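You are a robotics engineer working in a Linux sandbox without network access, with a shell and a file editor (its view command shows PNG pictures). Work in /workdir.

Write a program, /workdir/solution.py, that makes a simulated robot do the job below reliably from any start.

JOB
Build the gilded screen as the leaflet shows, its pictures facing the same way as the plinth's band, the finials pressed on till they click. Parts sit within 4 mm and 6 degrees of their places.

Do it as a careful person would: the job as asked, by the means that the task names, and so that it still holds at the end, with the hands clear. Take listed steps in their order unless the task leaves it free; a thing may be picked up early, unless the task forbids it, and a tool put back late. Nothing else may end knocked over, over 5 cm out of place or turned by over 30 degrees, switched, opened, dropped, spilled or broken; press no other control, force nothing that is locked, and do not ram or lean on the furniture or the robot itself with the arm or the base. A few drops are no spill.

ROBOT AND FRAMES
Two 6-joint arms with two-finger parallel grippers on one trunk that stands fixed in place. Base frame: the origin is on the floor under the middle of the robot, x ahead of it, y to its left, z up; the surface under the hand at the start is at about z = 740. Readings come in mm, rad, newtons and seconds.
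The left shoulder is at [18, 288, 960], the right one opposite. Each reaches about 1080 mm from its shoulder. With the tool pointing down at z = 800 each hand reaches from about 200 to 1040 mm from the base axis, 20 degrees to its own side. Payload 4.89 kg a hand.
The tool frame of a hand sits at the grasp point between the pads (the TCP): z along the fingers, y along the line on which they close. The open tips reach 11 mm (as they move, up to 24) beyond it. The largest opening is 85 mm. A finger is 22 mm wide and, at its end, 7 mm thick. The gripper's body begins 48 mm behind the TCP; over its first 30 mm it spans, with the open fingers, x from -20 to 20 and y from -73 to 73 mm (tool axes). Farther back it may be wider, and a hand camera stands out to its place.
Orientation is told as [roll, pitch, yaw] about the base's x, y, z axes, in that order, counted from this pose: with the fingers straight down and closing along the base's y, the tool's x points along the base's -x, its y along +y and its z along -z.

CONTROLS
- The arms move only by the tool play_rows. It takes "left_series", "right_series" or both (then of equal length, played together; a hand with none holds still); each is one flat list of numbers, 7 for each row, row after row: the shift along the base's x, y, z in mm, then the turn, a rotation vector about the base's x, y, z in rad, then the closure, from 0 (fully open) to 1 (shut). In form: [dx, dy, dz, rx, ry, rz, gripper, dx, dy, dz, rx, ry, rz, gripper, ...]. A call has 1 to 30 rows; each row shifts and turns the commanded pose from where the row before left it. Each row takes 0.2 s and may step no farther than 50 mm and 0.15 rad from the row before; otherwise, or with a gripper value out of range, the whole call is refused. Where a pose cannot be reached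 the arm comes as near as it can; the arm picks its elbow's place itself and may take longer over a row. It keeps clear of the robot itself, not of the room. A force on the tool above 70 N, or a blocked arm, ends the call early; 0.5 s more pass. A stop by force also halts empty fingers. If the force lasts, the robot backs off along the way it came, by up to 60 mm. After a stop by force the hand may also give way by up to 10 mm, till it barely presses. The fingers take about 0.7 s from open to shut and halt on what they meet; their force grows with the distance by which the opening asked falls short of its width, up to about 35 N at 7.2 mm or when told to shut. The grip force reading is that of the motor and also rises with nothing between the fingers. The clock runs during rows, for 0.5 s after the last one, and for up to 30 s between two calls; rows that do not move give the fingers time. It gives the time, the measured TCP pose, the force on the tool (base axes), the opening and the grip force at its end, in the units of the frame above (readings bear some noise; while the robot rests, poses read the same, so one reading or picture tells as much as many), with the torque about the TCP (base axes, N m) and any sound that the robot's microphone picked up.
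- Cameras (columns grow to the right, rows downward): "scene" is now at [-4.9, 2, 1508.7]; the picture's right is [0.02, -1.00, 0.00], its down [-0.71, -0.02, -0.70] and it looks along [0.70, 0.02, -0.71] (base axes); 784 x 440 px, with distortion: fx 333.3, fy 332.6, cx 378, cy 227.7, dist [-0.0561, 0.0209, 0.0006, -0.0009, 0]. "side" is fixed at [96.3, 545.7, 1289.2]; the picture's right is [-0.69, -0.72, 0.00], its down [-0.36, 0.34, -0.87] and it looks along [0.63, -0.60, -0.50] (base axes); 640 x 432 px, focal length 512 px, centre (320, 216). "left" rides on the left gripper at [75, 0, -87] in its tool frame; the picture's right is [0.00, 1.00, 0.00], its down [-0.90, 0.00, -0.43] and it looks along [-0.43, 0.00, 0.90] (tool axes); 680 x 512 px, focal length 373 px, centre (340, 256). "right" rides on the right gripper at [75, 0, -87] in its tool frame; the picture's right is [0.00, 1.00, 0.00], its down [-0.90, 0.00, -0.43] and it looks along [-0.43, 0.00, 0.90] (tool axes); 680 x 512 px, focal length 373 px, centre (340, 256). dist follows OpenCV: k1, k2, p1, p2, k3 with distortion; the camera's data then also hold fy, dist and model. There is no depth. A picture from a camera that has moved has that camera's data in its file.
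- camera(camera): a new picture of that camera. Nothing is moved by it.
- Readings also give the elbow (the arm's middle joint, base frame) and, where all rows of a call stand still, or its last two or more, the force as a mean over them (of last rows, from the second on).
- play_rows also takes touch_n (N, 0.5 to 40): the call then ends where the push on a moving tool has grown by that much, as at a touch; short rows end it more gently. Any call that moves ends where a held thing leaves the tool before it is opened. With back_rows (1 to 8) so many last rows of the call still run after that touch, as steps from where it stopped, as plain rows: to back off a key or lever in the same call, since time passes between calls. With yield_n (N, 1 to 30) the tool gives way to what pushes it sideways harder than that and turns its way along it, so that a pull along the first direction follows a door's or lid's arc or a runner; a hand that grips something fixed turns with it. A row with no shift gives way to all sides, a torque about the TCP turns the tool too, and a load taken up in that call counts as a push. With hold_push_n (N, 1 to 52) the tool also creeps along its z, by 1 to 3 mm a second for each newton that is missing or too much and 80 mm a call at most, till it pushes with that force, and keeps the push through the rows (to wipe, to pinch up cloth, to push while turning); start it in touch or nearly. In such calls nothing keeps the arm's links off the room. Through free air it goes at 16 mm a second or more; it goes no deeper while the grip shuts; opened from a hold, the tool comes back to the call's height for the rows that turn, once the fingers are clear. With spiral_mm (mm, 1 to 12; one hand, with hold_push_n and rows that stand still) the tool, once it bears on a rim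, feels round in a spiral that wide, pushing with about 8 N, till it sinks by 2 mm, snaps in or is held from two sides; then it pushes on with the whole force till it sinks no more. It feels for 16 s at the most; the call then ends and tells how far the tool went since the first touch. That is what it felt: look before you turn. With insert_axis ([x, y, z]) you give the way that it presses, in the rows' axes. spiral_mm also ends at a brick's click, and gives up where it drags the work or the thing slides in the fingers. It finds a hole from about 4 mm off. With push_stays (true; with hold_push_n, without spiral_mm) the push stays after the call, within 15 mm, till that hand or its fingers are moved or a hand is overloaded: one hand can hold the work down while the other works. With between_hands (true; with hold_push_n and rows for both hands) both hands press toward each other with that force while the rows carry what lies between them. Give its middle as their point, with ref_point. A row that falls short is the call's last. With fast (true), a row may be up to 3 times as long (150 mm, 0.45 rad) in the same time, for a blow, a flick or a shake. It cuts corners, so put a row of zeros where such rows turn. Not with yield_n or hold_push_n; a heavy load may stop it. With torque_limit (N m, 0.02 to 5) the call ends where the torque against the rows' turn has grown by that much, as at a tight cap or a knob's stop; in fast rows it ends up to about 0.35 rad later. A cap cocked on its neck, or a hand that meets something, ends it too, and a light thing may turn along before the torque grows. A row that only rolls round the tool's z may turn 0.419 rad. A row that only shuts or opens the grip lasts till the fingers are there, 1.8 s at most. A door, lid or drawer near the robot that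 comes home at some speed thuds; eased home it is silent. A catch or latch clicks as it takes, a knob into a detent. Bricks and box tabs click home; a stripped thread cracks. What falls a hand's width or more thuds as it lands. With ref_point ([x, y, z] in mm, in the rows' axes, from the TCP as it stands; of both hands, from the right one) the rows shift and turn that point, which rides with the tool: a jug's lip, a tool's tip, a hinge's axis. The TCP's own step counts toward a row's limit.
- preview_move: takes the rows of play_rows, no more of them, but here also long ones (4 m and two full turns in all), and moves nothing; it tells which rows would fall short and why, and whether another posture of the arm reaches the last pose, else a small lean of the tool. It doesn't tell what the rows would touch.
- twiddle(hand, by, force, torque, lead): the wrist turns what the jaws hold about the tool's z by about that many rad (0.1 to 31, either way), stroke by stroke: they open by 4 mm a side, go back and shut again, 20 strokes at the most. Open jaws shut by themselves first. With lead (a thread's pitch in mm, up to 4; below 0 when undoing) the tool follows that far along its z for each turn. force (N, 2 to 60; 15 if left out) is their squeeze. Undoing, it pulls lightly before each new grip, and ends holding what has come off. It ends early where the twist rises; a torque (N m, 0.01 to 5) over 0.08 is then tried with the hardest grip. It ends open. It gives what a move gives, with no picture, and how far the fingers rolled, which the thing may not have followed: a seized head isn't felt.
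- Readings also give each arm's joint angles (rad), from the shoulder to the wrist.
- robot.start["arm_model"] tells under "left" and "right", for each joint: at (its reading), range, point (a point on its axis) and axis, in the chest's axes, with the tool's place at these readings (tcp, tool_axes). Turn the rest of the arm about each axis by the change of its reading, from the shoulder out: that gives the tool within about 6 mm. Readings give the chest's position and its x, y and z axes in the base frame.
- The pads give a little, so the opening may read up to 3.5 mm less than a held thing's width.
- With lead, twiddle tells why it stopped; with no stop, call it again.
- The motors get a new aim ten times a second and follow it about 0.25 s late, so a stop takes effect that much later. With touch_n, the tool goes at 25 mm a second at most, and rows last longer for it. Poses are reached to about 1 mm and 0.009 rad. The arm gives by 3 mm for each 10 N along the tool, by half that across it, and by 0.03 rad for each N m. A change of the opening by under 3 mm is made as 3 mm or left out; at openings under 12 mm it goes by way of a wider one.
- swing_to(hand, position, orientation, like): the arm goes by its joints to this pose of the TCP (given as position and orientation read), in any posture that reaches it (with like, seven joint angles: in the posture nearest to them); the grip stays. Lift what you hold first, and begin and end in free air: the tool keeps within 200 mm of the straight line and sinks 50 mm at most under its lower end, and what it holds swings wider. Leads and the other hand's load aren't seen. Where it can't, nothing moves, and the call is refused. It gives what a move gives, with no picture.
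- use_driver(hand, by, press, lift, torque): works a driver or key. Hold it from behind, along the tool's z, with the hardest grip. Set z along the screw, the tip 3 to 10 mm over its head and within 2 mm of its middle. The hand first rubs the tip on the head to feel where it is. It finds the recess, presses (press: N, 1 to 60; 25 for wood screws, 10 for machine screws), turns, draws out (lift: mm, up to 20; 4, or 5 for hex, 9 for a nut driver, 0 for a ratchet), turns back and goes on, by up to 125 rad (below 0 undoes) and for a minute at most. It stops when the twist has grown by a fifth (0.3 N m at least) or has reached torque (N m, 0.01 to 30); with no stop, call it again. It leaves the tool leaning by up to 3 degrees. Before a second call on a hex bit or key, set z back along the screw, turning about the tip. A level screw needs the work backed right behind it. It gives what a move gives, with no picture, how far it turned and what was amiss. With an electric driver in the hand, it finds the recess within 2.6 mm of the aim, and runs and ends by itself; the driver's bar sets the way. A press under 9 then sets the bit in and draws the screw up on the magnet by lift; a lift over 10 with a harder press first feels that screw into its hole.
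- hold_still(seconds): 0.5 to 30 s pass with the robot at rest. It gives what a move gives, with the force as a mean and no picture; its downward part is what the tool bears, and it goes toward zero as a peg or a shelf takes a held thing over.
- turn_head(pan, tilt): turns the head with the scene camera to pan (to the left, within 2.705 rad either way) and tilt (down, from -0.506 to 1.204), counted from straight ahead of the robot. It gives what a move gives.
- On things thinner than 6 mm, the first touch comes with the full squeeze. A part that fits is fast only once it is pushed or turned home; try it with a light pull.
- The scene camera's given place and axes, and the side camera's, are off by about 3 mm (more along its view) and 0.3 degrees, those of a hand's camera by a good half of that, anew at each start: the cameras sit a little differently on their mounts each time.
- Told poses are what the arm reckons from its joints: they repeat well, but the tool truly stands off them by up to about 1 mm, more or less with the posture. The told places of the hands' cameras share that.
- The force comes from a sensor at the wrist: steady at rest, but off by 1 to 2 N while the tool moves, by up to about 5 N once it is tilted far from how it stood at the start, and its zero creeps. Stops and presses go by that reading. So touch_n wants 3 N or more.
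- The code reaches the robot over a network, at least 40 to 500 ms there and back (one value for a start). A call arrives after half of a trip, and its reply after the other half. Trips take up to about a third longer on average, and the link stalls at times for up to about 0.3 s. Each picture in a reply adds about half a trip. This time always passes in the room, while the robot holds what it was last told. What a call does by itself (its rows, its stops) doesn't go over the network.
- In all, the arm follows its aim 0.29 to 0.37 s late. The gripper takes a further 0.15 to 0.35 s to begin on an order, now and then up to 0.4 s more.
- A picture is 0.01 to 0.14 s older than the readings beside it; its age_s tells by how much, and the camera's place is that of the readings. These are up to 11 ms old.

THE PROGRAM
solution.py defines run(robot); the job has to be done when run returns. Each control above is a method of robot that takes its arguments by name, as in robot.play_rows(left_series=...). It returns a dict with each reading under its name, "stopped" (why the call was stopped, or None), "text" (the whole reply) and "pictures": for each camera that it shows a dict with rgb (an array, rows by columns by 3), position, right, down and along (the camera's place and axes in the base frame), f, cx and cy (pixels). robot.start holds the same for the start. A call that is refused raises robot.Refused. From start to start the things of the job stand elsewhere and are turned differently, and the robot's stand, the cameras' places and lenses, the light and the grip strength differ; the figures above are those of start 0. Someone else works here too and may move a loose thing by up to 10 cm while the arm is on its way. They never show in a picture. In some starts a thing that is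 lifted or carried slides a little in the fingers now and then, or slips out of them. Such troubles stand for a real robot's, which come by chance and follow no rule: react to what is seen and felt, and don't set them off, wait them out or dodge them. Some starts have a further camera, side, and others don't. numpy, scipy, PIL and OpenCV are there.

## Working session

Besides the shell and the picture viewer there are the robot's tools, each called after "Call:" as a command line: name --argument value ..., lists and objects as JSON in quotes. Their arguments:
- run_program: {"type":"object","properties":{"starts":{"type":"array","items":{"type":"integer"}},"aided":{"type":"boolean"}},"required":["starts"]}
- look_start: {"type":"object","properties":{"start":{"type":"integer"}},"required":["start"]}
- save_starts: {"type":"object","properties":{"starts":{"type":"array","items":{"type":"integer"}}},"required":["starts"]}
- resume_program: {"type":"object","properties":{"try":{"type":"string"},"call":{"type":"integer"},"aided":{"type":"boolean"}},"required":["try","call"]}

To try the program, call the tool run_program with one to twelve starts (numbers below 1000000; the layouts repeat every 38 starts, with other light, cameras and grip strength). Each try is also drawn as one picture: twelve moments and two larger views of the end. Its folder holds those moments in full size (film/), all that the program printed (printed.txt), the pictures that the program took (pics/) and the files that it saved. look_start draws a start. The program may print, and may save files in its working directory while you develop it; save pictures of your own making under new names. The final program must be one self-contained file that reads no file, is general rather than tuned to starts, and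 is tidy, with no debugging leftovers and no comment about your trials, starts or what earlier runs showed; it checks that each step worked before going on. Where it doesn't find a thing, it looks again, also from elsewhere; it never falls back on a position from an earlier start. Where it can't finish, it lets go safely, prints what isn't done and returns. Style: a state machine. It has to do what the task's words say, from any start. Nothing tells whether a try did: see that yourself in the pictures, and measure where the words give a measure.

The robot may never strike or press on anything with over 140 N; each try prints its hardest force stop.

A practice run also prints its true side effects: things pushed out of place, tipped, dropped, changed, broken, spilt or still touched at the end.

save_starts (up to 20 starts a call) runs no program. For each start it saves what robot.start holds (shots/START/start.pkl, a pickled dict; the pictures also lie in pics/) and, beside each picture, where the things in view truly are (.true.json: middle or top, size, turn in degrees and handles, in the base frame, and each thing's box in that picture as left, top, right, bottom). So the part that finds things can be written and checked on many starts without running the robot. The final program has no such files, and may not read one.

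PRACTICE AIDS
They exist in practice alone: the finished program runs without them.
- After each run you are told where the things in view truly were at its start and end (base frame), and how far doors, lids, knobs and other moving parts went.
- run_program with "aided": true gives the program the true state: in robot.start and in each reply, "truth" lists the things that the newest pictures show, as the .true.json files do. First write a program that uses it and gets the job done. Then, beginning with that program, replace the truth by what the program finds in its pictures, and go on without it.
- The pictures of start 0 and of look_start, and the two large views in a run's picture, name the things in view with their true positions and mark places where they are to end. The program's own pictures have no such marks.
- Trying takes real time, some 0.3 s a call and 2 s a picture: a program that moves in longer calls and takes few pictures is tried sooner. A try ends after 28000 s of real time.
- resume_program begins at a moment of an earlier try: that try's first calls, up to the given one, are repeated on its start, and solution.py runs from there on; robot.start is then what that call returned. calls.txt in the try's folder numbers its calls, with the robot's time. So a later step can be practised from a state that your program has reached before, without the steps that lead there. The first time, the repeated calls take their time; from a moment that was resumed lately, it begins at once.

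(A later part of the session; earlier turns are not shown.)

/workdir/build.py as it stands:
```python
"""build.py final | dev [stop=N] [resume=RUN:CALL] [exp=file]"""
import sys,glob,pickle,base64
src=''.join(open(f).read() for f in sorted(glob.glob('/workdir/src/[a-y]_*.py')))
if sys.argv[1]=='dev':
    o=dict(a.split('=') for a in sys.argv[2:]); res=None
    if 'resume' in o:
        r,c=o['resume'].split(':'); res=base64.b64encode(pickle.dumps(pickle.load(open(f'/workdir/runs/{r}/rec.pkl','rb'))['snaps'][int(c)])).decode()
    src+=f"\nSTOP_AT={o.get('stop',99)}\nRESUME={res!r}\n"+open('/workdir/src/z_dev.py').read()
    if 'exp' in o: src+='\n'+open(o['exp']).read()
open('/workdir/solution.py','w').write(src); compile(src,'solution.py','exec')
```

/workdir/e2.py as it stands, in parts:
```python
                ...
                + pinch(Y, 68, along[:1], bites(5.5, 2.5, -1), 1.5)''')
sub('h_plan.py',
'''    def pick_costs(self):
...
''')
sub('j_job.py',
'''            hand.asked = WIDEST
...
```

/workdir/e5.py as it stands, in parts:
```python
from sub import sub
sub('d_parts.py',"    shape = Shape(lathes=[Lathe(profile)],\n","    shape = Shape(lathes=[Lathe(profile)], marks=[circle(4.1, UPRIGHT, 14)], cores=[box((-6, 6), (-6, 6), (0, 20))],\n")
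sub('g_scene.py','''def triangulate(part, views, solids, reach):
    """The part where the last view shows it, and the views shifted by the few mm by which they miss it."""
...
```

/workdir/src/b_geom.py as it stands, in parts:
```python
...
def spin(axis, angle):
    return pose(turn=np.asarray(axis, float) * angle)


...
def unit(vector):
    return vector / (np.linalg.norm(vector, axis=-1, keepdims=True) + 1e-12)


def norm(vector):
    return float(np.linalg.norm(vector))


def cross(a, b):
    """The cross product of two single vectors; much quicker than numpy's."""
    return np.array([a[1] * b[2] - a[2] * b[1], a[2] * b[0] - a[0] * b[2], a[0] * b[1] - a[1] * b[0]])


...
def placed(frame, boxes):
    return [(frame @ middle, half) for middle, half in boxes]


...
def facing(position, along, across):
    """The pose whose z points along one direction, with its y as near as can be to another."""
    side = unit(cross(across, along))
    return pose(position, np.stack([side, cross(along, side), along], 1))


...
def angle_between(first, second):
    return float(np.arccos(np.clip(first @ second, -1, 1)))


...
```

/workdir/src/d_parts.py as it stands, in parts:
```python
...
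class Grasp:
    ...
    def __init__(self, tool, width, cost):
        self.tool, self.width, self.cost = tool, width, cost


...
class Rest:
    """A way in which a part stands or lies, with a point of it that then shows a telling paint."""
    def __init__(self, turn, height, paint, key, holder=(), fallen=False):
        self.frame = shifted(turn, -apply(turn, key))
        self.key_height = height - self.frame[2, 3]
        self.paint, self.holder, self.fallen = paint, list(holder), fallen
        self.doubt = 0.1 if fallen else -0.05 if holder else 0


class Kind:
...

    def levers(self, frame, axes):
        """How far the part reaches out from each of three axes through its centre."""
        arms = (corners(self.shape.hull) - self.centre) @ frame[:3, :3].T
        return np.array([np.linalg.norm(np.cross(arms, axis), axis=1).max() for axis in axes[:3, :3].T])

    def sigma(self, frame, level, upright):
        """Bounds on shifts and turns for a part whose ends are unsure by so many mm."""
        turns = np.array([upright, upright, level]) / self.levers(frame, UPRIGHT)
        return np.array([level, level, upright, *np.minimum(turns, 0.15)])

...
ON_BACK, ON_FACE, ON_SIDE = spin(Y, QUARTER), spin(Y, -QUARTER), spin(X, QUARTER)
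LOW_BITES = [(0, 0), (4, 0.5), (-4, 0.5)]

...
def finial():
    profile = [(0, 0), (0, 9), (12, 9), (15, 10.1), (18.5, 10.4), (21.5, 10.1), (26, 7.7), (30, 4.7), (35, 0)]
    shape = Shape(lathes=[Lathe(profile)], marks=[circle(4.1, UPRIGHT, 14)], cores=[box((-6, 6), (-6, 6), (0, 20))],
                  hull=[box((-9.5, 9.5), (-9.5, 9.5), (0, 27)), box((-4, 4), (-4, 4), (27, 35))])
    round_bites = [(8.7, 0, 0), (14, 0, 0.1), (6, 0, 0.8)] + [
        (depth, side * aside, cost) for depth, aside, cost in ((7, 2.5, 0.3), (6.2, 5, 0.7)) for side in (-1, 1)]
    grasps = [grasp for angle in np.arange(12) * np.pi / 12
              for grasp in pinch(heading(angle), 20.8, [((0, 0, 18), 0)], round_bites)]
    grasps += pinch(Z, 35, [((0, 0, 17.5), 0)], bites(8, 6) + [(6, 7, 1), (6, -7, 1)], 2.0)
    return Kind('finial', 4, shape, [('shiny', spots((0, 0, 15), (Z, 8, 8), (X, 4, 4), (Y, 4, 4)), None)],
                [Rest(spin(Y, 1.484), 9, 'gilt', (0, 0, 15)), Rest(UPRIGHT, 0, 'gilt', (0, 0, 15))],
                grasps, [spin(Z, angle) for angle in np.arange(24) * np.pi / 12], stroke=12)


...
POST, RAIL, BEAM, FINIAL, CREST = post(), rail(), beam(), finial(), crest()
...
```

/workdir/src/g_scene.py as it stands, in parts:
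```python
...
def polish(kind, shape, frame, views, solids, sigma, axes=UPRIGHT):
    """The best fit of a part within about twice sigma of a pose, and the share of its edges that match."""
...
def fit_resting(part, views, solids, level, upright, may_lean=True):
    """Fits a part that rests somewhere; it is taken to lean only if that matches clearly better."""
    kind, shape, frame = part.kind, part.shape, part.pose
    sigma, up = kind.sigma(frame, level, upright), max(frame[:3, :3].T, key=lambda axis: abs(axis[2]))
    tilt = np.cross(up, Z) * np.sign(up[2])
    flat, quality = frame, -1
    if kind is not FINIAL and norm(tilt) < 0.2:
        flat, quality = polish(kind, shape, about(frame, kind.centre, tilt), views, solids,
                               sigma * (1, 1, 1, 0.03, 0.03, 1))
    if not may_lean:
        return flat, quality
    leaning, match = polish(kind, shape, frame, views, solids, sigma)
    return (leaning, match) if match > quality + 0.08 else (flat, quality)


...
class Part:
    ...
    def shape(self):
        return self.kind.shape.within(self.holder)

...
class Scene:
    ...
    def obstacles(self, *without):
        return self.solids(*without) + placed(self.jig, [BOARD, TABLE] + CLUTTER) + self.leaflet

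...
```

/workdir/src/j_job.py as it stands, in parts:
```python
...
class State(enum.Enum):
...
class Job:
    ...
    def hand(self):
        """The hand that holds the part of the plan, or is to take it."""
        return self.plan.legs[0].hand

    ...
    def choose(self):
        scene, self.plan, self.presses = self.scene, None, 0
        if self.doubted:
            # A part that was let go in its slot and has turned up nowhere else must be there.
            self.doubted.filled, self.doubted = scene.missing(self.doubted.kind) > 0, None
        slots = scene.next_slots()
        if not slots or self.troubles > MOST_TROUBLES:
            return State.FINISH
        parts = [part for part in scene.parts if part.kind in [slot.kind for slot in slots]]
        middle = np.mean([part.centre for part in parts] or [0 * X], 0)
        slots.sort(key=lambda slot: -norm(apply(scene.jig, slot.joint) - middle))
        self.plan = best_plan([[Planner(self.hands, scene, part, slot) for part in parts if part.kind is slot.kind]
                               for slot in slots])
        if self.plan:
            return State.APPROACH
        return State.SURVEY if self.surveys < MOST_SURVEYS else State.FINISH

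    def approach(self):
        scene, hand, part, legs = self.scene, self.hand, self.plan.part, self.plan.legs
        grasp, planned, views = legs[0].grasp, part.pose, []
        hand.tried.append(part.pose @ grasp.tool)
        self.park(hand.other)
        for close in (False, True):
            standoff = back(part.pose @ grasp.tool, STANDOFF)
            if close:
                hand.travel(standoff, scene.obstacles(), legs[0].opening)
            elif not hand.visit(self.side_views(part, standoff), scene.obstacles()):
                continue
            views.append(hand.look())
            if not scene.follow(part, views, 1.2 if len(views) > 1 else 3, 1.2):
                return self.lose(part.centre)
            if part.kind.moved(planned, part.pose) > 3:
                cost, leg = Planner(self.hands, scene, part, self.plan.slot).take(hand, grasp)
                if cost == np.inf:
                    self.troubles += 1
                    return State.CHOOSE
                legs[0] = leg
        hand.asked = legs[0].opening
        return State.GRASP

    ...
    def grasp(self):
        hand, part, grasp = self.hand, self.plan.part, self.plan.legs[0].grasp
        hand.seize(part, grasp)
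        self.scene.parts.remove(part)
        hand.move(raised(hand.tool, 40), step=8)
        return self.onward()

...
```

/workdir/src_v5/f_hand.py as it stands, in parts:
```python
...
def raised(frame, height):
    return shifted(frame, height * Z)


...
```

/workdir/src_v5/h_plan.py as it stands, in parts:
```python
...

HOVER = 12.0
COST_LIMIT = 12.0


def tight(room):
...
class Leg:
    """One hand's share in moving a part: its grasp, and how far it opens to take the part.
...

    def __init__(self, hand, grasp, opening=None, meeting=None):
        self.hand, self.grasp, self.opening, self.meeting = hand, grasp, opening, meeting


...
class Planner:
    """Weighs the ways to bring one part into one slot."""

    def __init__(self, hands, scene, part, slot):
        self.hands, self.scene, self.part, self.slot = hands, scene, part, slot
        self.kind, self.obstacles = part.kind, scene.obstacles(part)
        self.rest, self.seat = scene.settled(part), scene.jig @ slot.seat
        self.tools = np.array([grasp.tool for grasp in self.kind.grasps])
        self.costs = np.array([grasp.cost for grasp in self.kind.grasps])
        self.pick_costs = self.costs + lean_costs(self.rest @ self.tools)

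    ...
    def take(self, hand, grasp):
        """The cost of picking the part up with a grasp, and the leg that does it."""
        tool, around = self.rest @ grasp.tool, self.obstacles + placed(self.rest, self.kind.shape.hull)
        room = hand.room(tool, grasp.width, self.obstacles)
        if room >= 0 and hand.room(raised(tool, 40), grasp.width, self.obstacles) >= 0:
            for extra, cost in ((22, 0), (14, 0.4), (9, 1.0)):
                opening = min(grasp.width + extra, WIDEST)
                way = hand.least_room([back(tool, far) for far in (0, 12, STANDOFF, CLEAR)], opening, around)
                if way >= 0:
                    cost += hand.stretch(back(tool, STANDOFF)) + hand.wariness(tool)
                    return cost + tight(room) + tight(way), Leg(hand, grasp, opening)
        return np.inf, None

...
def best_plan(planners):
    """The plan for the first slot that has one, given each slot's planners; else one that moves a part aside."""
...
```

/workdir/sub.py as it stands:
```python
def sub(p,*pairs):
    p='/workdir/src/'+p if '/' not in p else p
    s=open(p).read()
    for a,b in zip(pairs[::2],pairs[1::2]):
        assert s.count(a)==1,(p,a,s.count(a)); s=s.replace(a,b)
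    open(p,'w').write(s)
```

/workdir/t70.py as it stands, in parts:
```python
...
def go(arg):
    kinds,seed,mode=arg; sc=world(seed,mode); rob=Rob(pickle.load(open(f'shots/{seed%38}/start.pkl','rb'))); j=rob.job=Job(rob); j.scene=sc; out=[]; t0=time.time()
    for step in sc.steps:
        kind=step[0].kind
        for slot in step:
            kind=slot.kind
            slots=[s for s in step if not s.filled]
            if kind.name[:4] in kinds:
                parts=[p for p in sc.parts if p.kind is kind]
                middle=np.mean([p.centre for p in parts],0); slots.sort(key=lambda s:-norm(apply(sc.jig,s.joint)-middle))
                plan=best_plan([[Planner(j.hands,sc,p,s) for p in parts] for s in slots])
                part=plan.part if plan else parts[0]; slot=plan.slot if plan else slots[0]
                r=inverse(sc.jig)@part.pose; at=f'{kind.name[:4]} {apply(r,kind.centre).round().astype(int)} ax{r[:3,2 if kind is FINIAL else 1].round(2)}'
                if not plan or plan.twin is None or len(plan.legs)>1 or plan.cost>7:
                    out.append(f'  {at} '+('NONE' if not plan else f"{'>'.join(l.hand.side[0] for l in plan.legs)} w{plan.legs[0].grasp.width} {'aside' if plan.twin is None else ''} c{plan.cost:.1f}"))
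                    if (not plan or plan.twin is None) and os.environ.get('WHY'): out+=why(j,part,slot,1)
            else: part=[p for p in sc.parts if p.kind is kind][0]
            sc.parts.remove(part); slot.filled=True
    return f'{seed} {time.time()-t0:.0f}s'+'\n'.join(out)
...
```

```bash
cd /workdir && cp -r src src_v6 && cat > e6.py <<'EOF'
from sub import sub
sub('h_plan.py',
'''HOVER = 12.0
''','''HOVER = 12.0
# Where no grasp has room, the fingers may feel their way in with so much less clearance.
SQUEEZE = 3.0
''',
'''    def __init__(self, hand, grasp, opening=None, meeting=None):
        self.hand, self.grasp, self.opening, self.meeting = hand, grasp, opening, meeting
''','''    def __init__(self, hand, grasp, opening=None, squeeze=0):
        self.hand, self.grasp, self.opening, self.squeeze = hand, grasp, opening, squeeze
        self.meeting = None
''',
'''    def __init__(self, hands, scene, part, slot):
        self.hands, self.scene, self.part, self.slot = hands, scene, part, slot
        self.kind, self.obstacles = part.kind, scene.obstacles(part)
''','''    def __init__(self, hands, scene, part, slot, squeeze=0):
        self.hands, self.scene, self.part, self.slot = hands, scene, part, slot
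        self.kind, self.obstacles, self.squeeze = part.kind, scene.obstacles(part), squeeze
        self.neighbours = [(middle, half - squeeze) for middle, half in self.obstacles]
''',
'''        tool, around = self.rest @ grasp.tool, self.obstacles + placed(self.rest, self.kind.shape.hull)
        room = hand.room(tool, grasp.width, self.obstacles)
        if room >= 0 and hand.room(raised(tool, 40), grasp.width, self.obstacles) >= 0:
            for extra, cost in ((22, 0), (14, 0.4), (9, 1.0)):
''','''        tool, around = self.rest @ grasp.tool, self.neighbours + placed(self.rest, self.kind.shape.hull)
        room = hand.room(tool, grasp.width, self.neighbours)
        if room >= 0 and hand.room(raised(tool, 40), grasp.width, self.neighbours) >= 0:
            for extra, cost in ((22, 0), (14, 0.4), (9, 1.0), (5, 2.0)):
''',
'''Leg(hand, grasp, opening)
''','''Leg(hand, grasp, opening, self.squeeze)
''')
sub('j_job.py',
'''        self.plan = best_plan([[Planner(self.hands, scene, part, slot) for part in parts if part.kind is slot.kind]
                               for slot in slots])
        if self.plan:
            return State.APPROACH
''','''        for squeeze in (0, SQUEEZE):
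            self.plan = best_plan([[Planner(self.hands, scene, part, slot, squeeze)
                                    for part in parts if part.kind is slot.kind] for slot in slots])
            if self.plan:
                return State.APPROACH
''',
'''Planner(self.hands, scene, part, self.plan.slot).take(hand, grasp)''',
'''Planner(self.hands, scene, part, self.plan.slot, legs[0].squeeze).take(hand, grasp)''')
sub('g_scene.py',
'''    sigma, up = kind.sigma(frame, level, upright), max(frame[:3, :3].T, key=lambda axis: abs(axis[2]))
    tilt = np.cross(up, Z) * np.sign(up[2])
    flat, quality = frame, -1
    if kind is not FINIAL and norm(tilt) < 0.2:
''','''    sigma, tilt = kind.sigma(frame, level, upright), kind.righting(frame)
    flat, quality = frame, -1
    if norm(tilt) < (0.5 if kind is FINIAL else 0.2):
''')
sub('d_parts.py',
'''    def levers(self, frame, axes):''','''    def righting(self, frame):
        """The smallest turn after which the part would rest on a level surface."""
        if self is FINIAL and frame[2, 2] < 0.7:
            return unit(cross(Z, frame[:3, 2])) * (FINIAL_LEAN - angle_between(frame[:3, 2], Z))
        up = max(frame[:3, :3].T, key=lambda axis: abs(axis[2]))
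        return cross(up, Z) * np.sign(up[2])

    def levers(self, frame, axes):''',
'''Rest(spin(Y, 1.484), 9''','''Rest(spin(Y, FINIAL_LEAN), 9''',
'''LOW_BITES =''','''FINIAL_LEAN = 1.484
LOW_BITES =''')
EOF
python e6.py && cat t68.py && sed -i 's/plan=best_plan(\[\[Planner(j.hands,sc,p,s) for p in parts\] for s in slots\])/plan=best_plan([[Planner(j.hands,sc,p,s) for p in parts] for s in slots]) or best_plan([[Planner(j.hands,sc,p,s,3) for p in parts] for s in slots])/; s/ c{plan.cost:.1f}"))/ c{plan.cost:.1f} sq{plan.legs[0].squeeze} op{plan.legs[0].opening}"))/; s/or plan.cost>7:/or plan.cost>5 or plan.legs[0].squeeze:/' t70.py && export OMP_NUM_THREADS=1; timeout 500 python t70.py fini 3 7 8 9 12 14 20 27 31 33 10 16
```

```text
"""replay APPROACH follows"""
from rp import *
import re
def cases(r):
    out=[]; state=None; plan=None
    for l in open(r.dir+'/log.txt'):
        if l[0].isupper():
            state=l.split()[0]
            if state=='APPROACH': out.append([plan,[],[]])
        m=re.match(r'  plan (.*) (-?[\d.]+) cost .*? from \[(.*?)\]',l)
        if m: plan=(m[1],np.array(m[3].split(),float))
        if state=='APPROACH':
            m=re.match(r'   #(\d+) camera',l)
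            if m: out[-1][1].append(int(m[1]))
            if l.startswith('  follow'): out[-1][2].append(('True' in l,float(l.split(' q ')[1].split()[0])))
    return [c for c in out if c[1]]
def go(name):
    r=Run(name); out=''; Q={}
    for (kn,c),cams,old in cases(r):
        if len(sys.argv)>1 and os.environ.get('K') and kn not in os.environ['K'].split(','): continue
        s=r.job(cams[0]).scene; p=min((p for p in s.parts if p.kind.name==kn),key=lambda p:norm(apply(inverse(s.jig),p.centre)-c)); V=[]; res=[]; f0=p.pose; t=time.time()
        for n in cams:
            V.append(r.view(n)); ok=s.follow(p,V,1.2 if len(V)>1 else 3,1.2); res.append((ok,round(float(p.quality),2)))
            if not ok: break
        turn=np.degrees(angle_between(f0[:3,2],p.pose[:3,2]))
        if not all(o for o,_ in res+old) or turn>30 or res[-1][1]<.46: out+=f"\n   {kn} {cams} {c.round()} old {old} new {res} turn {turn:.0f} moved {norm(apply(f0,p.kind.centre)-p.centre):.1f} {time.time()-t:.0f}s"
        elif ok: Q.setdefault(kn[:2],[]).append(res[-1][1])
    return name+' '+' '.join(f'{k}{min(v):.2f}' for k,v in Q.items())+out.replace('np.','').replace('True','T').replace('False','F')
from multiprocessing import Pool
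cv2.setNumThreads(1)
for o in Pool(2).imap(go,sys.argv[1:]): print(o,flush=True)
3 23s  fini [-76  47 -20] ax[-0.61  0.78  0.13] r w20.8  c5.5 sq0 op34.8
  fini [-187  227  -31] ax[-0.4  -0.91  0.12] r w35 aside c5.1 sq0 op57
7 40s  fini [-134  422  -34] ax[-0.94  0.33  0.1 ] l w35 aside c4.2 sq0 op57
  fini [-190  134  -30] ax[-0.41  0.84 -0.35] l w20.8  c5.5 sq3 op34.8
8 17s  fini [-162  436  -37] ax[ 0.97 -0.15  0.22] l w20.8  c5.6 sq3 op42.8
9 22s  fini [ 96 -41 -21] ax[0.98 0.19 0.06] l w20.8  c5.1 sq0 op42.8
  fini [-186  206  -33] ax[-0.25  0.96  0.09] r w35 aside c4.2 sq0 op57
  fini [-156  430  -34] ax[-0.98  0.15  0.1 ] l w35 aside c3.8 sq0 op57
12 22s  fini [-142  400  -29] ax[-0.07 -0.96  0.26] l w20.8  c4.5 sq3 op42.8
14 18s  fini [-186  366  -33] ax[-0.33 -0.93  0.18] r w35 aside c5.2 sq0 op57
20 20s  fini [-186  325  -32] ax[-0.29  0.95  0.11] l w35 aside c4.3 sq0 op57
27 73s  fini [-77 -32 -20] ax[-0.2  -0.97  0.1 ] r w35 aside c4.4 sq0 op57
  fini [-186   -8  -31] ax[-0.33 -0.94  0.11] l w35 aside c4.6 sq0 op57
  fini [-192  284  -34] ax[ 0.36 -0.93  0.08] r w35 aside c4.5 sq0 op57
31 30s  fini [-191  266  -32] ax[0.44 0.89 0.13] r w35 aside c5.1 sq0 op57
  fini [-191  179  -31] ax[0.21 0.97 0.1 ] l w35 aside c3.9 sq0 op57
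33 17s  fini [-197  283  -32] ax[-0.    1.    0.04] l w20.8  c6.9 sq0 op25.8
  fini [-155  412  -34] ax[-0.96  0.28  0.08] l w35 aside c6.5 sq0 op44
10 20s  fini [-82 138 -20] ax[-0.09 -0.99  0.12] l w35 aside c3.8 sq0 op57
16 26s  fini [-75  65 -20] ax[-0.42 -0.91  0.07] r w35 aside c6.6 sq0 op49
```

```bash
cd /workdir && cat > e6.py <<'EOF'
from sub import sub
sub('g_scene.py',
'''    if not may_lean:
        return flat, quality
    leaning, match = polish(kind, shape, frame, views, solids, sigma)
    return (leaning, match) if match > quality + 0.08 else (flat, quality)
''','''    if may_lean:
        leaning, match = polish(kind, shape, frame, views, solids, sigma)
        if match > quality + 0.08:
            return kind.unrolled(leaning), match
    return kind.unrolled(flat), quality
''')
sub('d_parts.py',
'''    def righting(self, frame):
        """The smallest turn after which the part would rest on a level surface."""
        if self is FINIAL and frame[2, 2] < 0.7:
''','''    def rolls(self, frame):
        return self is FINIAL and abs(frame[2, 2]) < 0.7

    def unrolled(self, frame):
        """The same pose, but with its y level if the part looks the same however it is rolled."""
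        return facing(frame[:3, 3], frame[:3, 2], cross(Z, frame[:3, 2])) if self.rolls(frame) else frame

    def righting(self, frame):
        """The smallest turn after which the part would rest on a level surface."""
        if self.rolls(frame):
''')
EOF
python e6.py; export OMP_NUM_THREADS=1; cat v/all.txt | head -50 | tr '\n' ' '; K=finial timeout 560 python t68.py 018_start27 018_start63 017_start15 017_start16 016_start2 017_start18 017_start11 017_start19
```

```text
019_start76 016_start1 016_start2 019_start79 019_start80 016_start5 016_start6 016_start7 016_start8 016_start9 016_start10 017_start11 017_start12 019_start89 017_start14 017_start15 017_start16 017_start17 017_start18 017_start19 018_start58 018_start21 018_start22 018_start23 018_start24 018_start63 018_start26 018_start27 019_start104 019_start105 019_start106 019_start107 019_start108 019_start109 019_start110 019_start111 018_start27 fi0.60
   finial [929] [-191.  284.  -31.] old [(T, 0.67)] new [(T, 0.71)] turn 40 moved 10.3 1s
   finial [931, 934] [-184.  277.  -30.] old [(T, 0.46), (T, 0.38)] new [(T, 0.75), (T, 0.6)] turn 48 moved 3.5 11s
   finial [946, 949] [-186.  276.  -29.] old [(T, 0.62), (F, 0.22)] new [(T, 0.63), (F, 0.34)] turn 5 moved 2.0 6s
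   finial [1131, 1134] [-131.   50.  -18.] old [(T, 0.8), (F, 0.15)] new [(T, 0.8), (F, 0.25)] turn 1 moved 1.1 6s
018_start63 fi0.54
017_start15 fi0.60
017_start16 fi0.59
016_start2 fi0.54
017_start18 fi0.54
017_start11 fi0.50
017_start19 
```

```bash
cd /workdir && python build.py dev && nproc
```

```text
2
```

Call:
run_program --starts '[114,117,118,121,142,145,150,151]'

```text
start 114: the program ran to its end; ended at 1430 s after 623 calls; force stops 0; side effects: none; picture: runs/020_start114/film.png
truly, at the start (base frame, mm): grooved post middle [794.0, 315.0, 848.0], turned -90.0 degrees; grooved post middle [794.0, 260.0, 848.0], turned -90.0 degrees; grooved post middle [794.0, 205.0, 848.0], turned -90.0 degrees; grooved post middle [794.0, 150.0, 848.0], turned -90.0 degrees; short green panel middle [754.0, -390.0, 776.0], turned -90.0 degrees; gilded rail middle [657.0, 160.0, 760.0], turned -162.0 degrees; short green panel middle [699.0, -290.0, 776.0], turned -90.0 degrees; gilded rail middle [659.0, 238.0, 760.0], turned 178.0 degrees; short green panel middle [699.0, -390.0, 776.0], turned -90.0 degrees; gilded rail middle [728.0, 163.0, 760.0], turned -87.0 degrees; lily panel middle [809.0, -390.0, 792.0], turned -90.0 degrees; olive panel middle [754.0, -290.0, 792.0], turned -90.0 degrees; star panel middle [809.0, -290.0, 792.0], turned -90.0 degrees; top beam middle [568.0, -164.0, 761.0], turned -97.0 degrees; sun crest middle [639.0, -390.0, 789.0], turned -90.0 degrees; acorn finial middle [558.0, 330.0, 763.0], turned 111.0 degrees
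truly, at the end (base frame, mm): grooved post middle [714.0, -86.0, 852.0], turned -90.0 degrees; grooved post middle [714.0, 78.0, 852.0], turned -90.0 degrees; grooved post middle [714.0, -4.0, 852.0], turned 89.0 degrees; grooved post middle [714.0, -168.0, 852.0], turned 90.0 degrees; short green panel middle [713.0, -45.0, 802.0], turned 90.0 degrees; gilded rail middle [713.0, -126.0, 830.0], turned -90.0 degrees; short green panel middle [713.0, -127.0, 802.0], turned 90.0 degrees; gilded rail middle [714.0, 36.0, 830.0], turned -90.0 degrees; short green panel middle [714.0, 36.0, 802.0], turned -90.0 degrees; gilded rail middle [714.0, -44.0, 830.0], turned -90.0 degrees; lily panel middle [714.0, 38.0, 874.0], turned -90.0 degrees; olive panel middle [713.0, -45.0, 874.0], turned -90.0 degrees; star panel middle [714.0, -127.0, 874.0], turned -90.0 degrees; top beam middle [714.0, -45.0, 921.0], turned 90.0 degrees; sun crest middle [714.0, -45.0, 951.0], turned 89.0 degrees; acorn finial middle [714.0, -168.0, 948.0], turned 153.0 degrees
built 19 calls 623 t 1430 real 1903 cpu 303 MB 330

start 117: the program ran to its end; ended at 1583 s after 666 calls; force stops 0; side effects: none; picture: runs/020_start117/film.png
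truly, at the start (base frame, mm): grooved post middle [794.0, 265.0, 848.0], turned -90.0 degrees; grooved post middle [794.0, 210.0, 848.0], turned -90.0 degrees; grooved post middle [794.0, 155.0, 848.0], turned -90.0 degrees; grooved post middle [794.0, 100.0, 848.0], turned -90.0 degrees; short green panel middle [754.0, -440.0, 776.0], turned -90.0 degrees; gilded rail middle [621.0, 173.0, 760.0], turned 88.0 degrees; short green panel middle [699.0, -340.0, 776.0], turned -90.0 degrees; gilded rail middle [853.0, 157.0, 757.0], turned 47.0 degrees; short green panel middle [699.0, -440.0, 776.0], turned -90.0 degrees; gilded rail middle [890.0, 242.0, 748.0], turned -99.0 degrees; lily panel middle [809.0, -440.0, 792.0], turned -90.0 degrees; olive panel middle [754.0, -340.0, 792.0], turned -90.0 degrees; star panel middle [809.0, -340.0, 792.0], turned -90.0 degrees; top beam middle [587.0, -95.0, 761.0], turned -90.0 degrees; sun crest middle [639.0, -440.0, 789.0], turned -90.0 degrees; acorn finial middle [578.0, 177.0, 762.0], turned -34.0 degrees
truly, at the end (base frame, mm): grooved post middle [714.0, -218.0, 852.0], turned -90.0 degrees; grooved post middle [714.0, -136.0, 852.0], turned -89.0 degrees; grooved post middle [714.0, 28.0, 852.0], turned -90.0 degrees; grooved post middle [714.0, -54.0, 852.0], turned -90.0 degrees; short green panel middle [713.0, -95.0, 802.0], turned -90.0 degrees; gilded rail middle [715.0, -176.0, 830.0], turned -90.0 degrees; short green panel middle [714.0, -176.0, 802.0], turned 90.0 degrees; gilded rail middle [714.0, -13.0, 830.0], turned -90.0 degrees; short green panel middle [713.0, -12.0, 802.0], turned -90.0 degrees; gilded rail middle [714.0, -95.0, 830.0], turned 90.0 degrees; lily panel middle [714.0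, -13.0, 874.0], turned -90.0 degrees; olive panel middle [713.0, -94.0, 874.0], turned -90.0 degrees; star panel middle [715.0, -176.0, 874.0], turned -90.0 degrees; top beam middle [714.0, -95.0, 921.0], turned -90.0 degrees; sun crest middle [714.0, -95.0, 951.0], turned -89.0 degrees; acorn finial middle [714.0, -136.0, 948.0], turned -153.0 degrees
built 19 calls 666 t 1583 real 2114 cpu 341 MB 334

start 118: the program ran to its end; ended at 1535 s after 606 calls; force stops 0; side effects: none; picture: runs/020_start118/film.png
truly, at the start (base frame, mm): grooved post middle [794.0, 365.0, 848.0], turned -90.0 degrees; grooved post middle [794.0, 310.0, 848.0], turned -90.0 degrees; grooved post middle [794.0, 255.0, 848.0], turned -90.0 degrees; grooved post middle [794.0, 200.0, 848.0], turned -90.0 degrees; short green panel middle [754.0, -340.0, 776.0], turned -90.0 degrees; gilded rail middle [696.0, 382.0, 760.0], turned -54.0 degrees; short green panel middle [699.0, -240.0, 776.0], turned -90.0 degrees; gilded rail middle [650.0, 308.0, 760.0], turned -149.0 degrees; short green panel middle [699.0, -340.0, 776.0], turned -90.0 degrees; gilded rail middle [871.0, 305.0, 748.0], turned 129.0 degrees; lily panel middle [809.0, -340.0, 792.0], turned -90.0 degrees; olive panel middle [754.0, -240.0, 792.0], turned -90.0 degrees; star panel middle [809.0, -240.0, 792.0], turned -90.0 degrees; top beam middle [530.0, -43.0, 757.0], turned -97.0 degrees; sun crest middle [639.0, -340.0, 789.0], turned -90.0 degrees; acorn finial middle [580.0, 178.0, 763.0], turned 137.0 degrees
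truly, at the end (base frame, mm): grooved post middle [714.0, -36.0, 852.0], turned -90.0 degrees; grooved post middle [714.0, -118.0, 852.0], turned -90.0 degrees; grooved post middle [714.0, 46.0, 852.0], turned 90.0 degrees; grooved post middle [714.0, 128.0, 852.0], turned 89.0 degrees; short green panel middle [714.0, 5.0, 802.0], turned -90.0 degrees; gilded rail middle [714.0, 5.0, 830.0], turned 89.0 degrees; short green panel middle [713.0, -77.0, 802.0], turned -90.0 degrees; gilded rail middle [714.0, -77.0, 830.0], turned 90.0 degrees; short green panel middle [714.0, 87.0, 802.0], turned -90.0 degrees; gilded rail middle [714.0, 87.0, 830.0], turned 90.0 degrees; lily panel middle [714.0, 88.0, 874.0], turned -90.0 degrees; olive panel middle [714.0, 5.0, 874.0], turned -90.0 degrees; star panel middle [715.0, -77.0, 874.0], turned -90.0 degrees; top beam middle [714.0, 6.0, 921.0], turned -90.0 degrees; sun crest middle [714.0, 6.0, 951.0], turned 88.0 degrees; acorn finial middle [714.0, -36.0, 948.0], turned 153.0 degrees
built 19 calls 606 t 1535 real 2009 cpu 287 MB 338

start 121: the program ran to its end; ended at 1836 s after 769 calls; force stops 0; side effects: none; picture: runs/020_start121/film.png
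truly, at the start (base frame, mm): grooved post middle [794.0, 315.0, 848.0], turned -90.0 degrees; grooved post middle [794.0, 260.0, 848.0], turned -90.0 degrees; grooved post middle [794.0, 205.0, 848.0], turned -90.0 degrees; grooved post middle [794.0, 150.0, 848.0], turned -90.0 degrees; short green panel middle [754.0, -390.0, 776.0], turned -90.0 degrees; gilded rail middle [702.0, 176.0, 760.0], turned 76.0 degrees; short green panel middle [699.0, -290.0, 776.0], turned -90.0 degrees; gilded rail middle [616.0, 178.0, 760.0], turned -1.0 degrees; short green panel middle [699.0, -390.0, 776.0], turned -90.0 degrees; gilded rail middle [878.0, 324.0, 748.0], turned 114.0 degrees; lily panel middle [809.0, -390.0, 792.0], turned -90.0 degrees; olive panel middle [754.0, -290.0, 792.0], turned -90.0 degrees; star panel middle [809.0, -290.0, 792.0], turned -90.0 degrees; top beam middle [572.0, -136.0, 761.0], turned 102.0 degrees; sun crest middle [639.0, -390.0, 789.0], turned -90.0 degrees; acorn finial middle [578.0, 377.0, 750.0], turned 69.0 degrees
truly, at the end (base frame, mm): grooved post middle [713.0, -168.0, 852.0], turned -90.0 degrees; grooved post middle [713.0, -4.0, 852.0], turned -90.0 degrees; grooved post middle [713.0, 78.0, 852.0], turned -90.0 degrees; grooved post middle [713.0, -86.0, 852.0], turned -90.0 degrees; short green panel middle [713.0, -128.0, 802.0], turned -90.0 degrees; gilded rail middle [713.0, -127.0, 830.0], turned -90.0 degrees; short green panel middle [713.0, -45.0, 802.0], turned 90.0 degrees; gilded rail middle [713.0, -45.0, 830.0], turned -90.0 degrees; short green panel middle [713.0, 36.0, 802.0], turned -90.0 degrees; gilded rail middle [713.0, 37.0, 830.0], turned -90.0 degrees; lily panel middle [713.0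, 37.0, 874.0], turned -90.0 degrees; olive panel middle [713.0, -45.0, 874.0], turned -90.0 degrees; star panel middle [713.0, -126.0, 874.0], turned -90.0 degrees; top beam middle [713.0, -45.0, 921.0], turned 90.0 degrees; sun crest middle [713.0, -45.0, 951.0], turned 91.0 degrees; acorn finial middle [713.0, -4.0, 948.0], turned -118.0 degrees
built 19 calls 769 t 1836 real 2478 cpu 440 MB 333

start 142: the program ran to its end; ended at 1752 s after 725 calls; force stops 0; side effects: none; picture: runs/020_start142/film.png
truly, at the start (base frame, mm): grooved post middle [694.0, 415.0, 848.0], turned -90.0 degrees; grooved post middle [694.0, 360.0, 848.0], turned -90.0 degrees; grooved post middle [694.0, 305.0, 848.0], turned -90.0 degrees; grooved post middle [694.0, 250.0, 848.0], turned -90.0 degrees; short green panel middle [654.0, -290.0, 776.0], turned -90.0 degrees; gilded rail middle [525.0, 461.0, 758.0], turned 86.0 degrees; short green panel middle [599.0, -190.0, 776.0], turned -90.0 degrees; gilded rail middle [766.0, 371.0, 748.0], turned 81.0 degrees; short green panel middle [599.0, -290.0, 776.0], turned -90.0 degrees; gilded rail middle [535.0, 330.0, 760.0], turned -81.0 degrees; lily panel middle [709.0, -290.0, 792.0], turned -90.0 degrees; olive panel middle [654.0, -190.0, 792.0], turned -90.0 degrees; star panel middle [709.0, -190.0, 792.0], turned -90.0 degrees; top beam middle [470.0, 11.0, 761.0], turned 78.0 degrees; sun crest middle [539.0, -290.0, 789.0], turned -90.0 degrees; acorn finial middle [477.0, 368.0, 763.0], turned 93.0 degrees
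truly, at the end (base frame, mm): grooved post middle [616.0, 174.0, 852.0], turned 90.0 degrees; grooved post middle [617.0, 92.0, 852.0], turned 91.0 degrees; grooved post middle [617.0, 10.0, 852.0], turned 90.0 degrees; grooved post middle [618.0, -72.0, 852.0], turned -90.0 degrees; short green panel middle [618.0, -32.0, 802.0], turned 90.0 degrees; gilded rail middle [617.0, 50.0, 830.0], turned 90.0 degrees; short green panel middle [617.0, 50.0, 802.0], turned -89.0 degrees; gilded rail middle [617.0, 132.0, 830.0], turned -90.0 degrees; short green panel middle [617.0, 132.0, 802.0], turned -89.0 degrees; gilded rail middle [618.0, -32.0, 830.0], turned 91.0 degrees; lily panel middle [617.0, 133.0, 874.0], turned -89.0 degrees; olive panel middle [617.0, 51.0, 874.0], turned -90.0 degrees; star panel middle [618.0, -31.0, 874.0], turned -90.0 degrees; top beam middle [617.0, 52.0, 921.0], turned 90.0 degrees; sun crest middle [617.0, 52.0, 951.0], turned 91.0 degrees; acorn finial middle [465.0, -260.0, 762.0], turned 85.0 degrees
built 19 calls 725 t 1752 real 2581 cpu 513 MB 341

start 145: the program ran to its end; ended at 1660 s after 719 calls; force stops 0; side effects: none; picture: runs/020_start145/film.png
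truly, at the start (base frame, mm): grooved post middle [694.0, 415.0, 848.0], turned -90.0 degrees; grooved post middle [694.0, 360.0, 848.0], turned -90.0 degrees; grooved post middle [694.0, 305.0, 848.0], turned -90.0 degrees; grooved post middle [694.0, 250.0, 848.0], turned -90.0 degrees; short green panel middle [654.0, -290.0, 776.0], turned -90.0 degrees; gilded rail middle [532.0, 198.0, 760.0], turned -76.0 degrees; short green panel middle [599.0, -190.0, 776.0], turned -90.0 degrees; gilded rail middle [573.0, 435.0, 760.0], turned -41.0 degrees; short green panel middle [599.0, -290.0, 776.0], turned -90.0 degrees; gilded rail middle [554.0, 325.0, 760.0], turned -8.0 degrees; lily panel middle [709.0, -290.0, 792.0], turned -90.0 degrees; olive panel middle [654.0, -190.0, 792.0], turned -90.0 degrees; star panel middle [709.0, -190.0, 792.0], turned -90.0 degrees; top beam middle [477.0, -15.0, 761.0], turned -112.0 degrees; sun crest middle [539.0, -290.0, 789.0], turned -90.0 degrees; acorn finial middle [492.0, 452.0, 763.0], turned -93.0 degrees
truly, at the end (base frame, mm): grooved post middle [614.0, -68.0, 852.0], turned -91.0 degrees; grooved post middle [614.0, 14.0, 852.0], turned 90.0 degrees; grooved post middle [614.0, 96.0, 852.0], turned -89.0 degrees; grooved post middle [614.0, 178.0, 852.0], turned 89.0 degrees; short green panel middle [614.0, -27.0, 802.0], turned -90.0 degrees; gilded rail middle [614.0, 136.0, 830.0], turned -90.0 degrees; short green panel middle [614.0, 55.0, 802.0], turned 91.0 degrees; gilded rail middle [614.0, 54.0, 830.0], turned 90.0 degrees; short green panel middle [613.0, 137.0, 802.0], turned -90.0 degrees; gilded rail middle [614.0, -26.0, 830.0], turned -90.0 degrees; lily panel middle [613.0, 138.0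, 874.0], turned -90.0 degrees; olive panel middle [615.0, 55.0, 874.0], turned -90.0 degrees; star panel middle [614.0, -27.0, 874.0], turned -90.0 degrees; top beam middle [614.0, 55.0, 921.0], turned -90.0 degrees; sun crest middle [614.0, 54.0, 951.0], turned -91.0 degrees; acorn finial middle [614.0, -68.0, 948.0], turned -152.0 degrees
built 19 calls 719 t 1660 real 2165 cpu 373 MB 319 GRA:fini

start 150: the program ran to its end; ended at 1613 s after 619 calls; force stops 0; side effects: none; picture: runs/020_start150/film.png
truly, at the start (base frame, mm): grooved post middle [644.0, 265.0, 848.0], turned -90.0 degrees; grooved post middle [644.0, 210.0, 848.0], turned -90.0 degrees; grooved post middle [644.0, 155.0, 848.0], turned -90.0 degrees; grooved post middle [644.0, 100.0, 848.0], turned -90.0 degrees; short green panel middle [604.0, -440.0, 776.0], turned -90.0 degrees; gilded rail middle [718.0, 299.0, 748.0], turned 124.0 degrees; short green panel middle [549.0, -340.0, 776.0], turned -90.0 degrees; gilded rail middle [733.0, 225.0, 748.0], turned -139.0 degrees; short green panel middle [549.0, -440.0, 776.0], turned -90.0 degrees; gilded rail middle [490.0, 171.0, 760.0], turned 83.0 degrees; lily panel middle [659.0, -440.0, 792.0], turned -90.0 degrees; olive panel middle [604.0, -340.0, 792.0], turned -90.0 degrees; star panel middle [659.0, -340.0, 792.0], turned -90.0 degrees; top beam middle [436.0, -26.0, 761.0], turned -93.0 degrees; sun crest middle [489.0, -440.0, 789.0], turned -90.0 degrees; acorn finial middle [423.0, 296.0, 763.0], turned -46.0 degrees
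truly, at the end (base frame, mm): grooved post middle [564.0, -136.0, 852.0], turned -90.0 degrees; grooved post middle [564.0, 28.0, 852.0], turned 90.0 degrees; grooved post middle [564.0, -54.0, 852.0], turned 89.0 degrees; grooved post middle [564.0, -218.0, 852.0], turned -90.0 degrees; short green panel middle [563.0, -177.0, 802.0], turned 90.0 degrees; gilded rail middle [564.0, -13.0, 830.0], turned 90.0 degrees; short green panel middle [564.0, -94.0, 802.0], turned -90.0 degrees; gilded rail middle [564.0, -94.0, 830.0], turned -90.0 degrees; short green panel middle [564.0, -13.0, 802.0], turned -90.0 degrees; gilded rail middle [564.0, -176.0, 830.0], turned -90.0 degrees; lily panel middle [564.0, -13.0, 874.0], turned -90.0 degrees; olive panel middle [564.0, -95.0, 874.0], turned -90.0 degrees; star panel middle [563.0, -176.0, 874.0], turned -90.0 degrees; top beam middle [563.0, -95.0, 921.0], turned -90.0 degrees; sun crest middle [563.0, -95.0, 951.0], turned 90.0 degrees; acorn finial middle [564.0, -136.0, 948.0], turned -152.0 degrees
built 19 calls 619 t 1613 real 2104 cpu 325 MB 333

start 151: the program ran to its end; ended at 1624 s after 672 calls; force stops 0; side effects: none; picture: runs/020_start151/film.png
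truly, at the start (base frame, mm): grooved post middle [744.0, 415.0, 848.0], turned -90.0 degrees; grooved post middle [744.0, 360.0, 848.0], turned -90.0 degrees; grooved post middle [744.0, 305.0, 848.0], turned -90.0 degrees; grooved post middle [744.0, 250.0, 848.0], turned -90.0 degrees; short green panel middle [704.0, -290.0, 776.0], turned -90.0 degrees; gilded rail middle [600.0, 484.0, 749.0], turned -1.0 degrees; short green panel middle [649.0, -190.0, 776.0], turned -90.0 degrees; gilded rail middle [831.0, 354.0, 748.0], turned -162.0 degrees; short green panel middle [649.0, -290.0, 776.0], turned -90.0 degrees; gilded rail middle [563.0, 371.0, 760.0], turned -83.0 degrees; lily panel middle [759.0, -290.0, 792.0], turned -90.0 degrees; olive panel middle [704.0, -190.0, 792.0], turned -90.0 degrees; star panel middle [759.0, -190.0, 792.0], turned -90.0 degrees; top beam middle [536.0, 55.0, 761.0], turned -90.0 degrees; sun crest middle [589.0, -290.0, 789.0], turned -90.0 degrees; acorn finial middle [747.0, 167.0, 763.0], turned -115.0 degrees
truly, at the end (base frame, mm): grooved post middle [664.0, 178.0, 852.0], turned 90.0 degrees; grooved post middle [664.0, 96.0, 852.0], turned 90.0 degrees; grooved post middle [664.0, 14.0, 852.0], turned 90.0 degrees; grooved post middle [664.0, -68.0, 852.0], turned -89.0 degrees; short green panel middle [664.0, 55.0, 802.0], turned 90.0 degrees; gilded rail middle [664.0, 138.0, 830.0], turned 89.0 degrees; short green panel middle [664.0, -28.0, 802.0], turned -89.0 degrees; gilded rail middle [664.0, -27.0, 830.0], turned -90.0 degrees; short green panel middle [664.0, 137.0, 802.0], turned -90.0 degrees; gilded rail middle [663.0, 56.0, 830.0], turned 90.0 degrees; lily panel middle [663.0, 138.0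, 874.0], turned -90.0 degrees; olive panel middle [665.0, 56.0, 874.0], turned -90.0 degrees; star panel middle [664.0, -27.0, 874.0], turned -90.0 degrees; top beam middle [664.0, 56.0, 921.0], turned -90.0 degrees; sun crest middle [664.0, 56.0, 951.0], turned 90.0 degrees; acorn finial middle [664.0, 96.0, 948.0], turned -153.0 degrees
built 19 calls 672 t 1624 real 2147 cpu 350 MB 336
```

```bash
cd /workdir; for s in 114 117 118 121 142 145 150 151; do echo "== $s snaps: $(grep -c 'snap\b\|snaps\|click' runs/020_start$s/log.txt)"; grep -n "PRINT\|TROUBLE\|^INSPECT\|^PRESS\|^SET_DOWN\|^SURVEY\|^REPLAN" runs/020_start$s/log.txt | cut -c1-130; done; grep "heard" runs/020_start114/log.txt | head -3 | cut -c1-250
```

```text
== 114 snaps: 4
10:SURVEY call 6 t 7.9 real 11
451:  PRINT Looking for the rail again.
1093:  PRINT The screen is built.
== 117 snaps: 4
10:SURVEY call 6 t 8.1 real 10
983:SET_DOWN call 587 t 1392.1 real 1865
989:  PRINT Looking for the finial again.
1119:  PRINT The screen is built.
== 118 snaps: 4
10:SURVEY call 6 t 9.2 real 15
1021:  PRINT The screen is built.
== 121 snaps: 4
10:SURVEY call 6 t 8.7 real 13
63:SURVEY call 48 t 78.4 real 229
671:REPLAN call 399 t 890.4 real 1234
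992:SET_DOWN call 570 t 1300.4 real 1766
997:  PRINT Looking for the finial again.
1024:SURVEY call 586 t 1348.2 real 1823
1137:INSPECT call 652 t 1485.5 real 2003
1267:REPLAN call 694 t 1640.9 real 2222
1268:SET_DOWN call 694 t 1640.9 real 2222
1274:  PRINT Looking for the finial again.
1400:  PRINT The screen is built.
== 142 snaps: 4
10:SURVEY call 6 t 8.2 real 10
459:  PRINT Looking for the rail again.
599:SET_DOWN call 374 t 957.4 real 1478
606:  PRINT Looking for the rail again.
722:REPLAN call 446 t 1126.5 real 1693
1029:INSPECT call 620 t 1482.5 real 2169
1235:  PRINT The screen is built.
== 145 snaps: 4
10:SURVEY call 6 t 7.7 real 10
60:SURVEY call 45 t 65.6 real 189
1006:SET_DOWN call 580 t 1315.2 real 1744
1011:  PRINT Looking for the finial again.
1115:  TROUBLE the fingers met something beside the finial
1116:  PRINT While trying to take the part and lift it: the fingers met something beside the finial.
1154:SET_DOWN call 644 t 1482.4 real 1944
1159:  PRINT Looking for the finial again.
1286:  PRINT The screen is built.
== 150 snaps: 4
10:SURVEY call 6 t 9.7 real 12
1043:  PRINT The screen is built.
== 151 snaps: 4
10:SURVEY call 6 t 8.7 real 11
718:  PRINT Looking for the beam again.
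1027:SET_DOWN call 598 t 1443.2 real 1922
1032:  PRINT Looking for the finial again.
1158:  PRINT The screen is built.
   #501 l 16 rows [0.0 0.0 -14.0] {'touch_n': 20} -> [698.3 -168.0 949.4] F [-1.8 -1.2 3.2] w 20.3 stopped in row 14 (left hand): touch {'heard': 'snap'}
   #529 l 16 rows [0.0 0.0 -14.0] {'touch_n': 20} -> [697.3 -86.6 949.3] F [-1.5 -1.6 5.0] w 20.7 stopped in row 14 (left hand): touch {'heard': 'snap'}
   #558 l 16 rows [0.0 0.0 -14.0] {'touch_n': 20} -> [696.6 -3.9 948.5] F [-2.0 -1.3 3.4] w 20.3 stopped in row 14 (left hand): touch {'heard': 'snap'}
```

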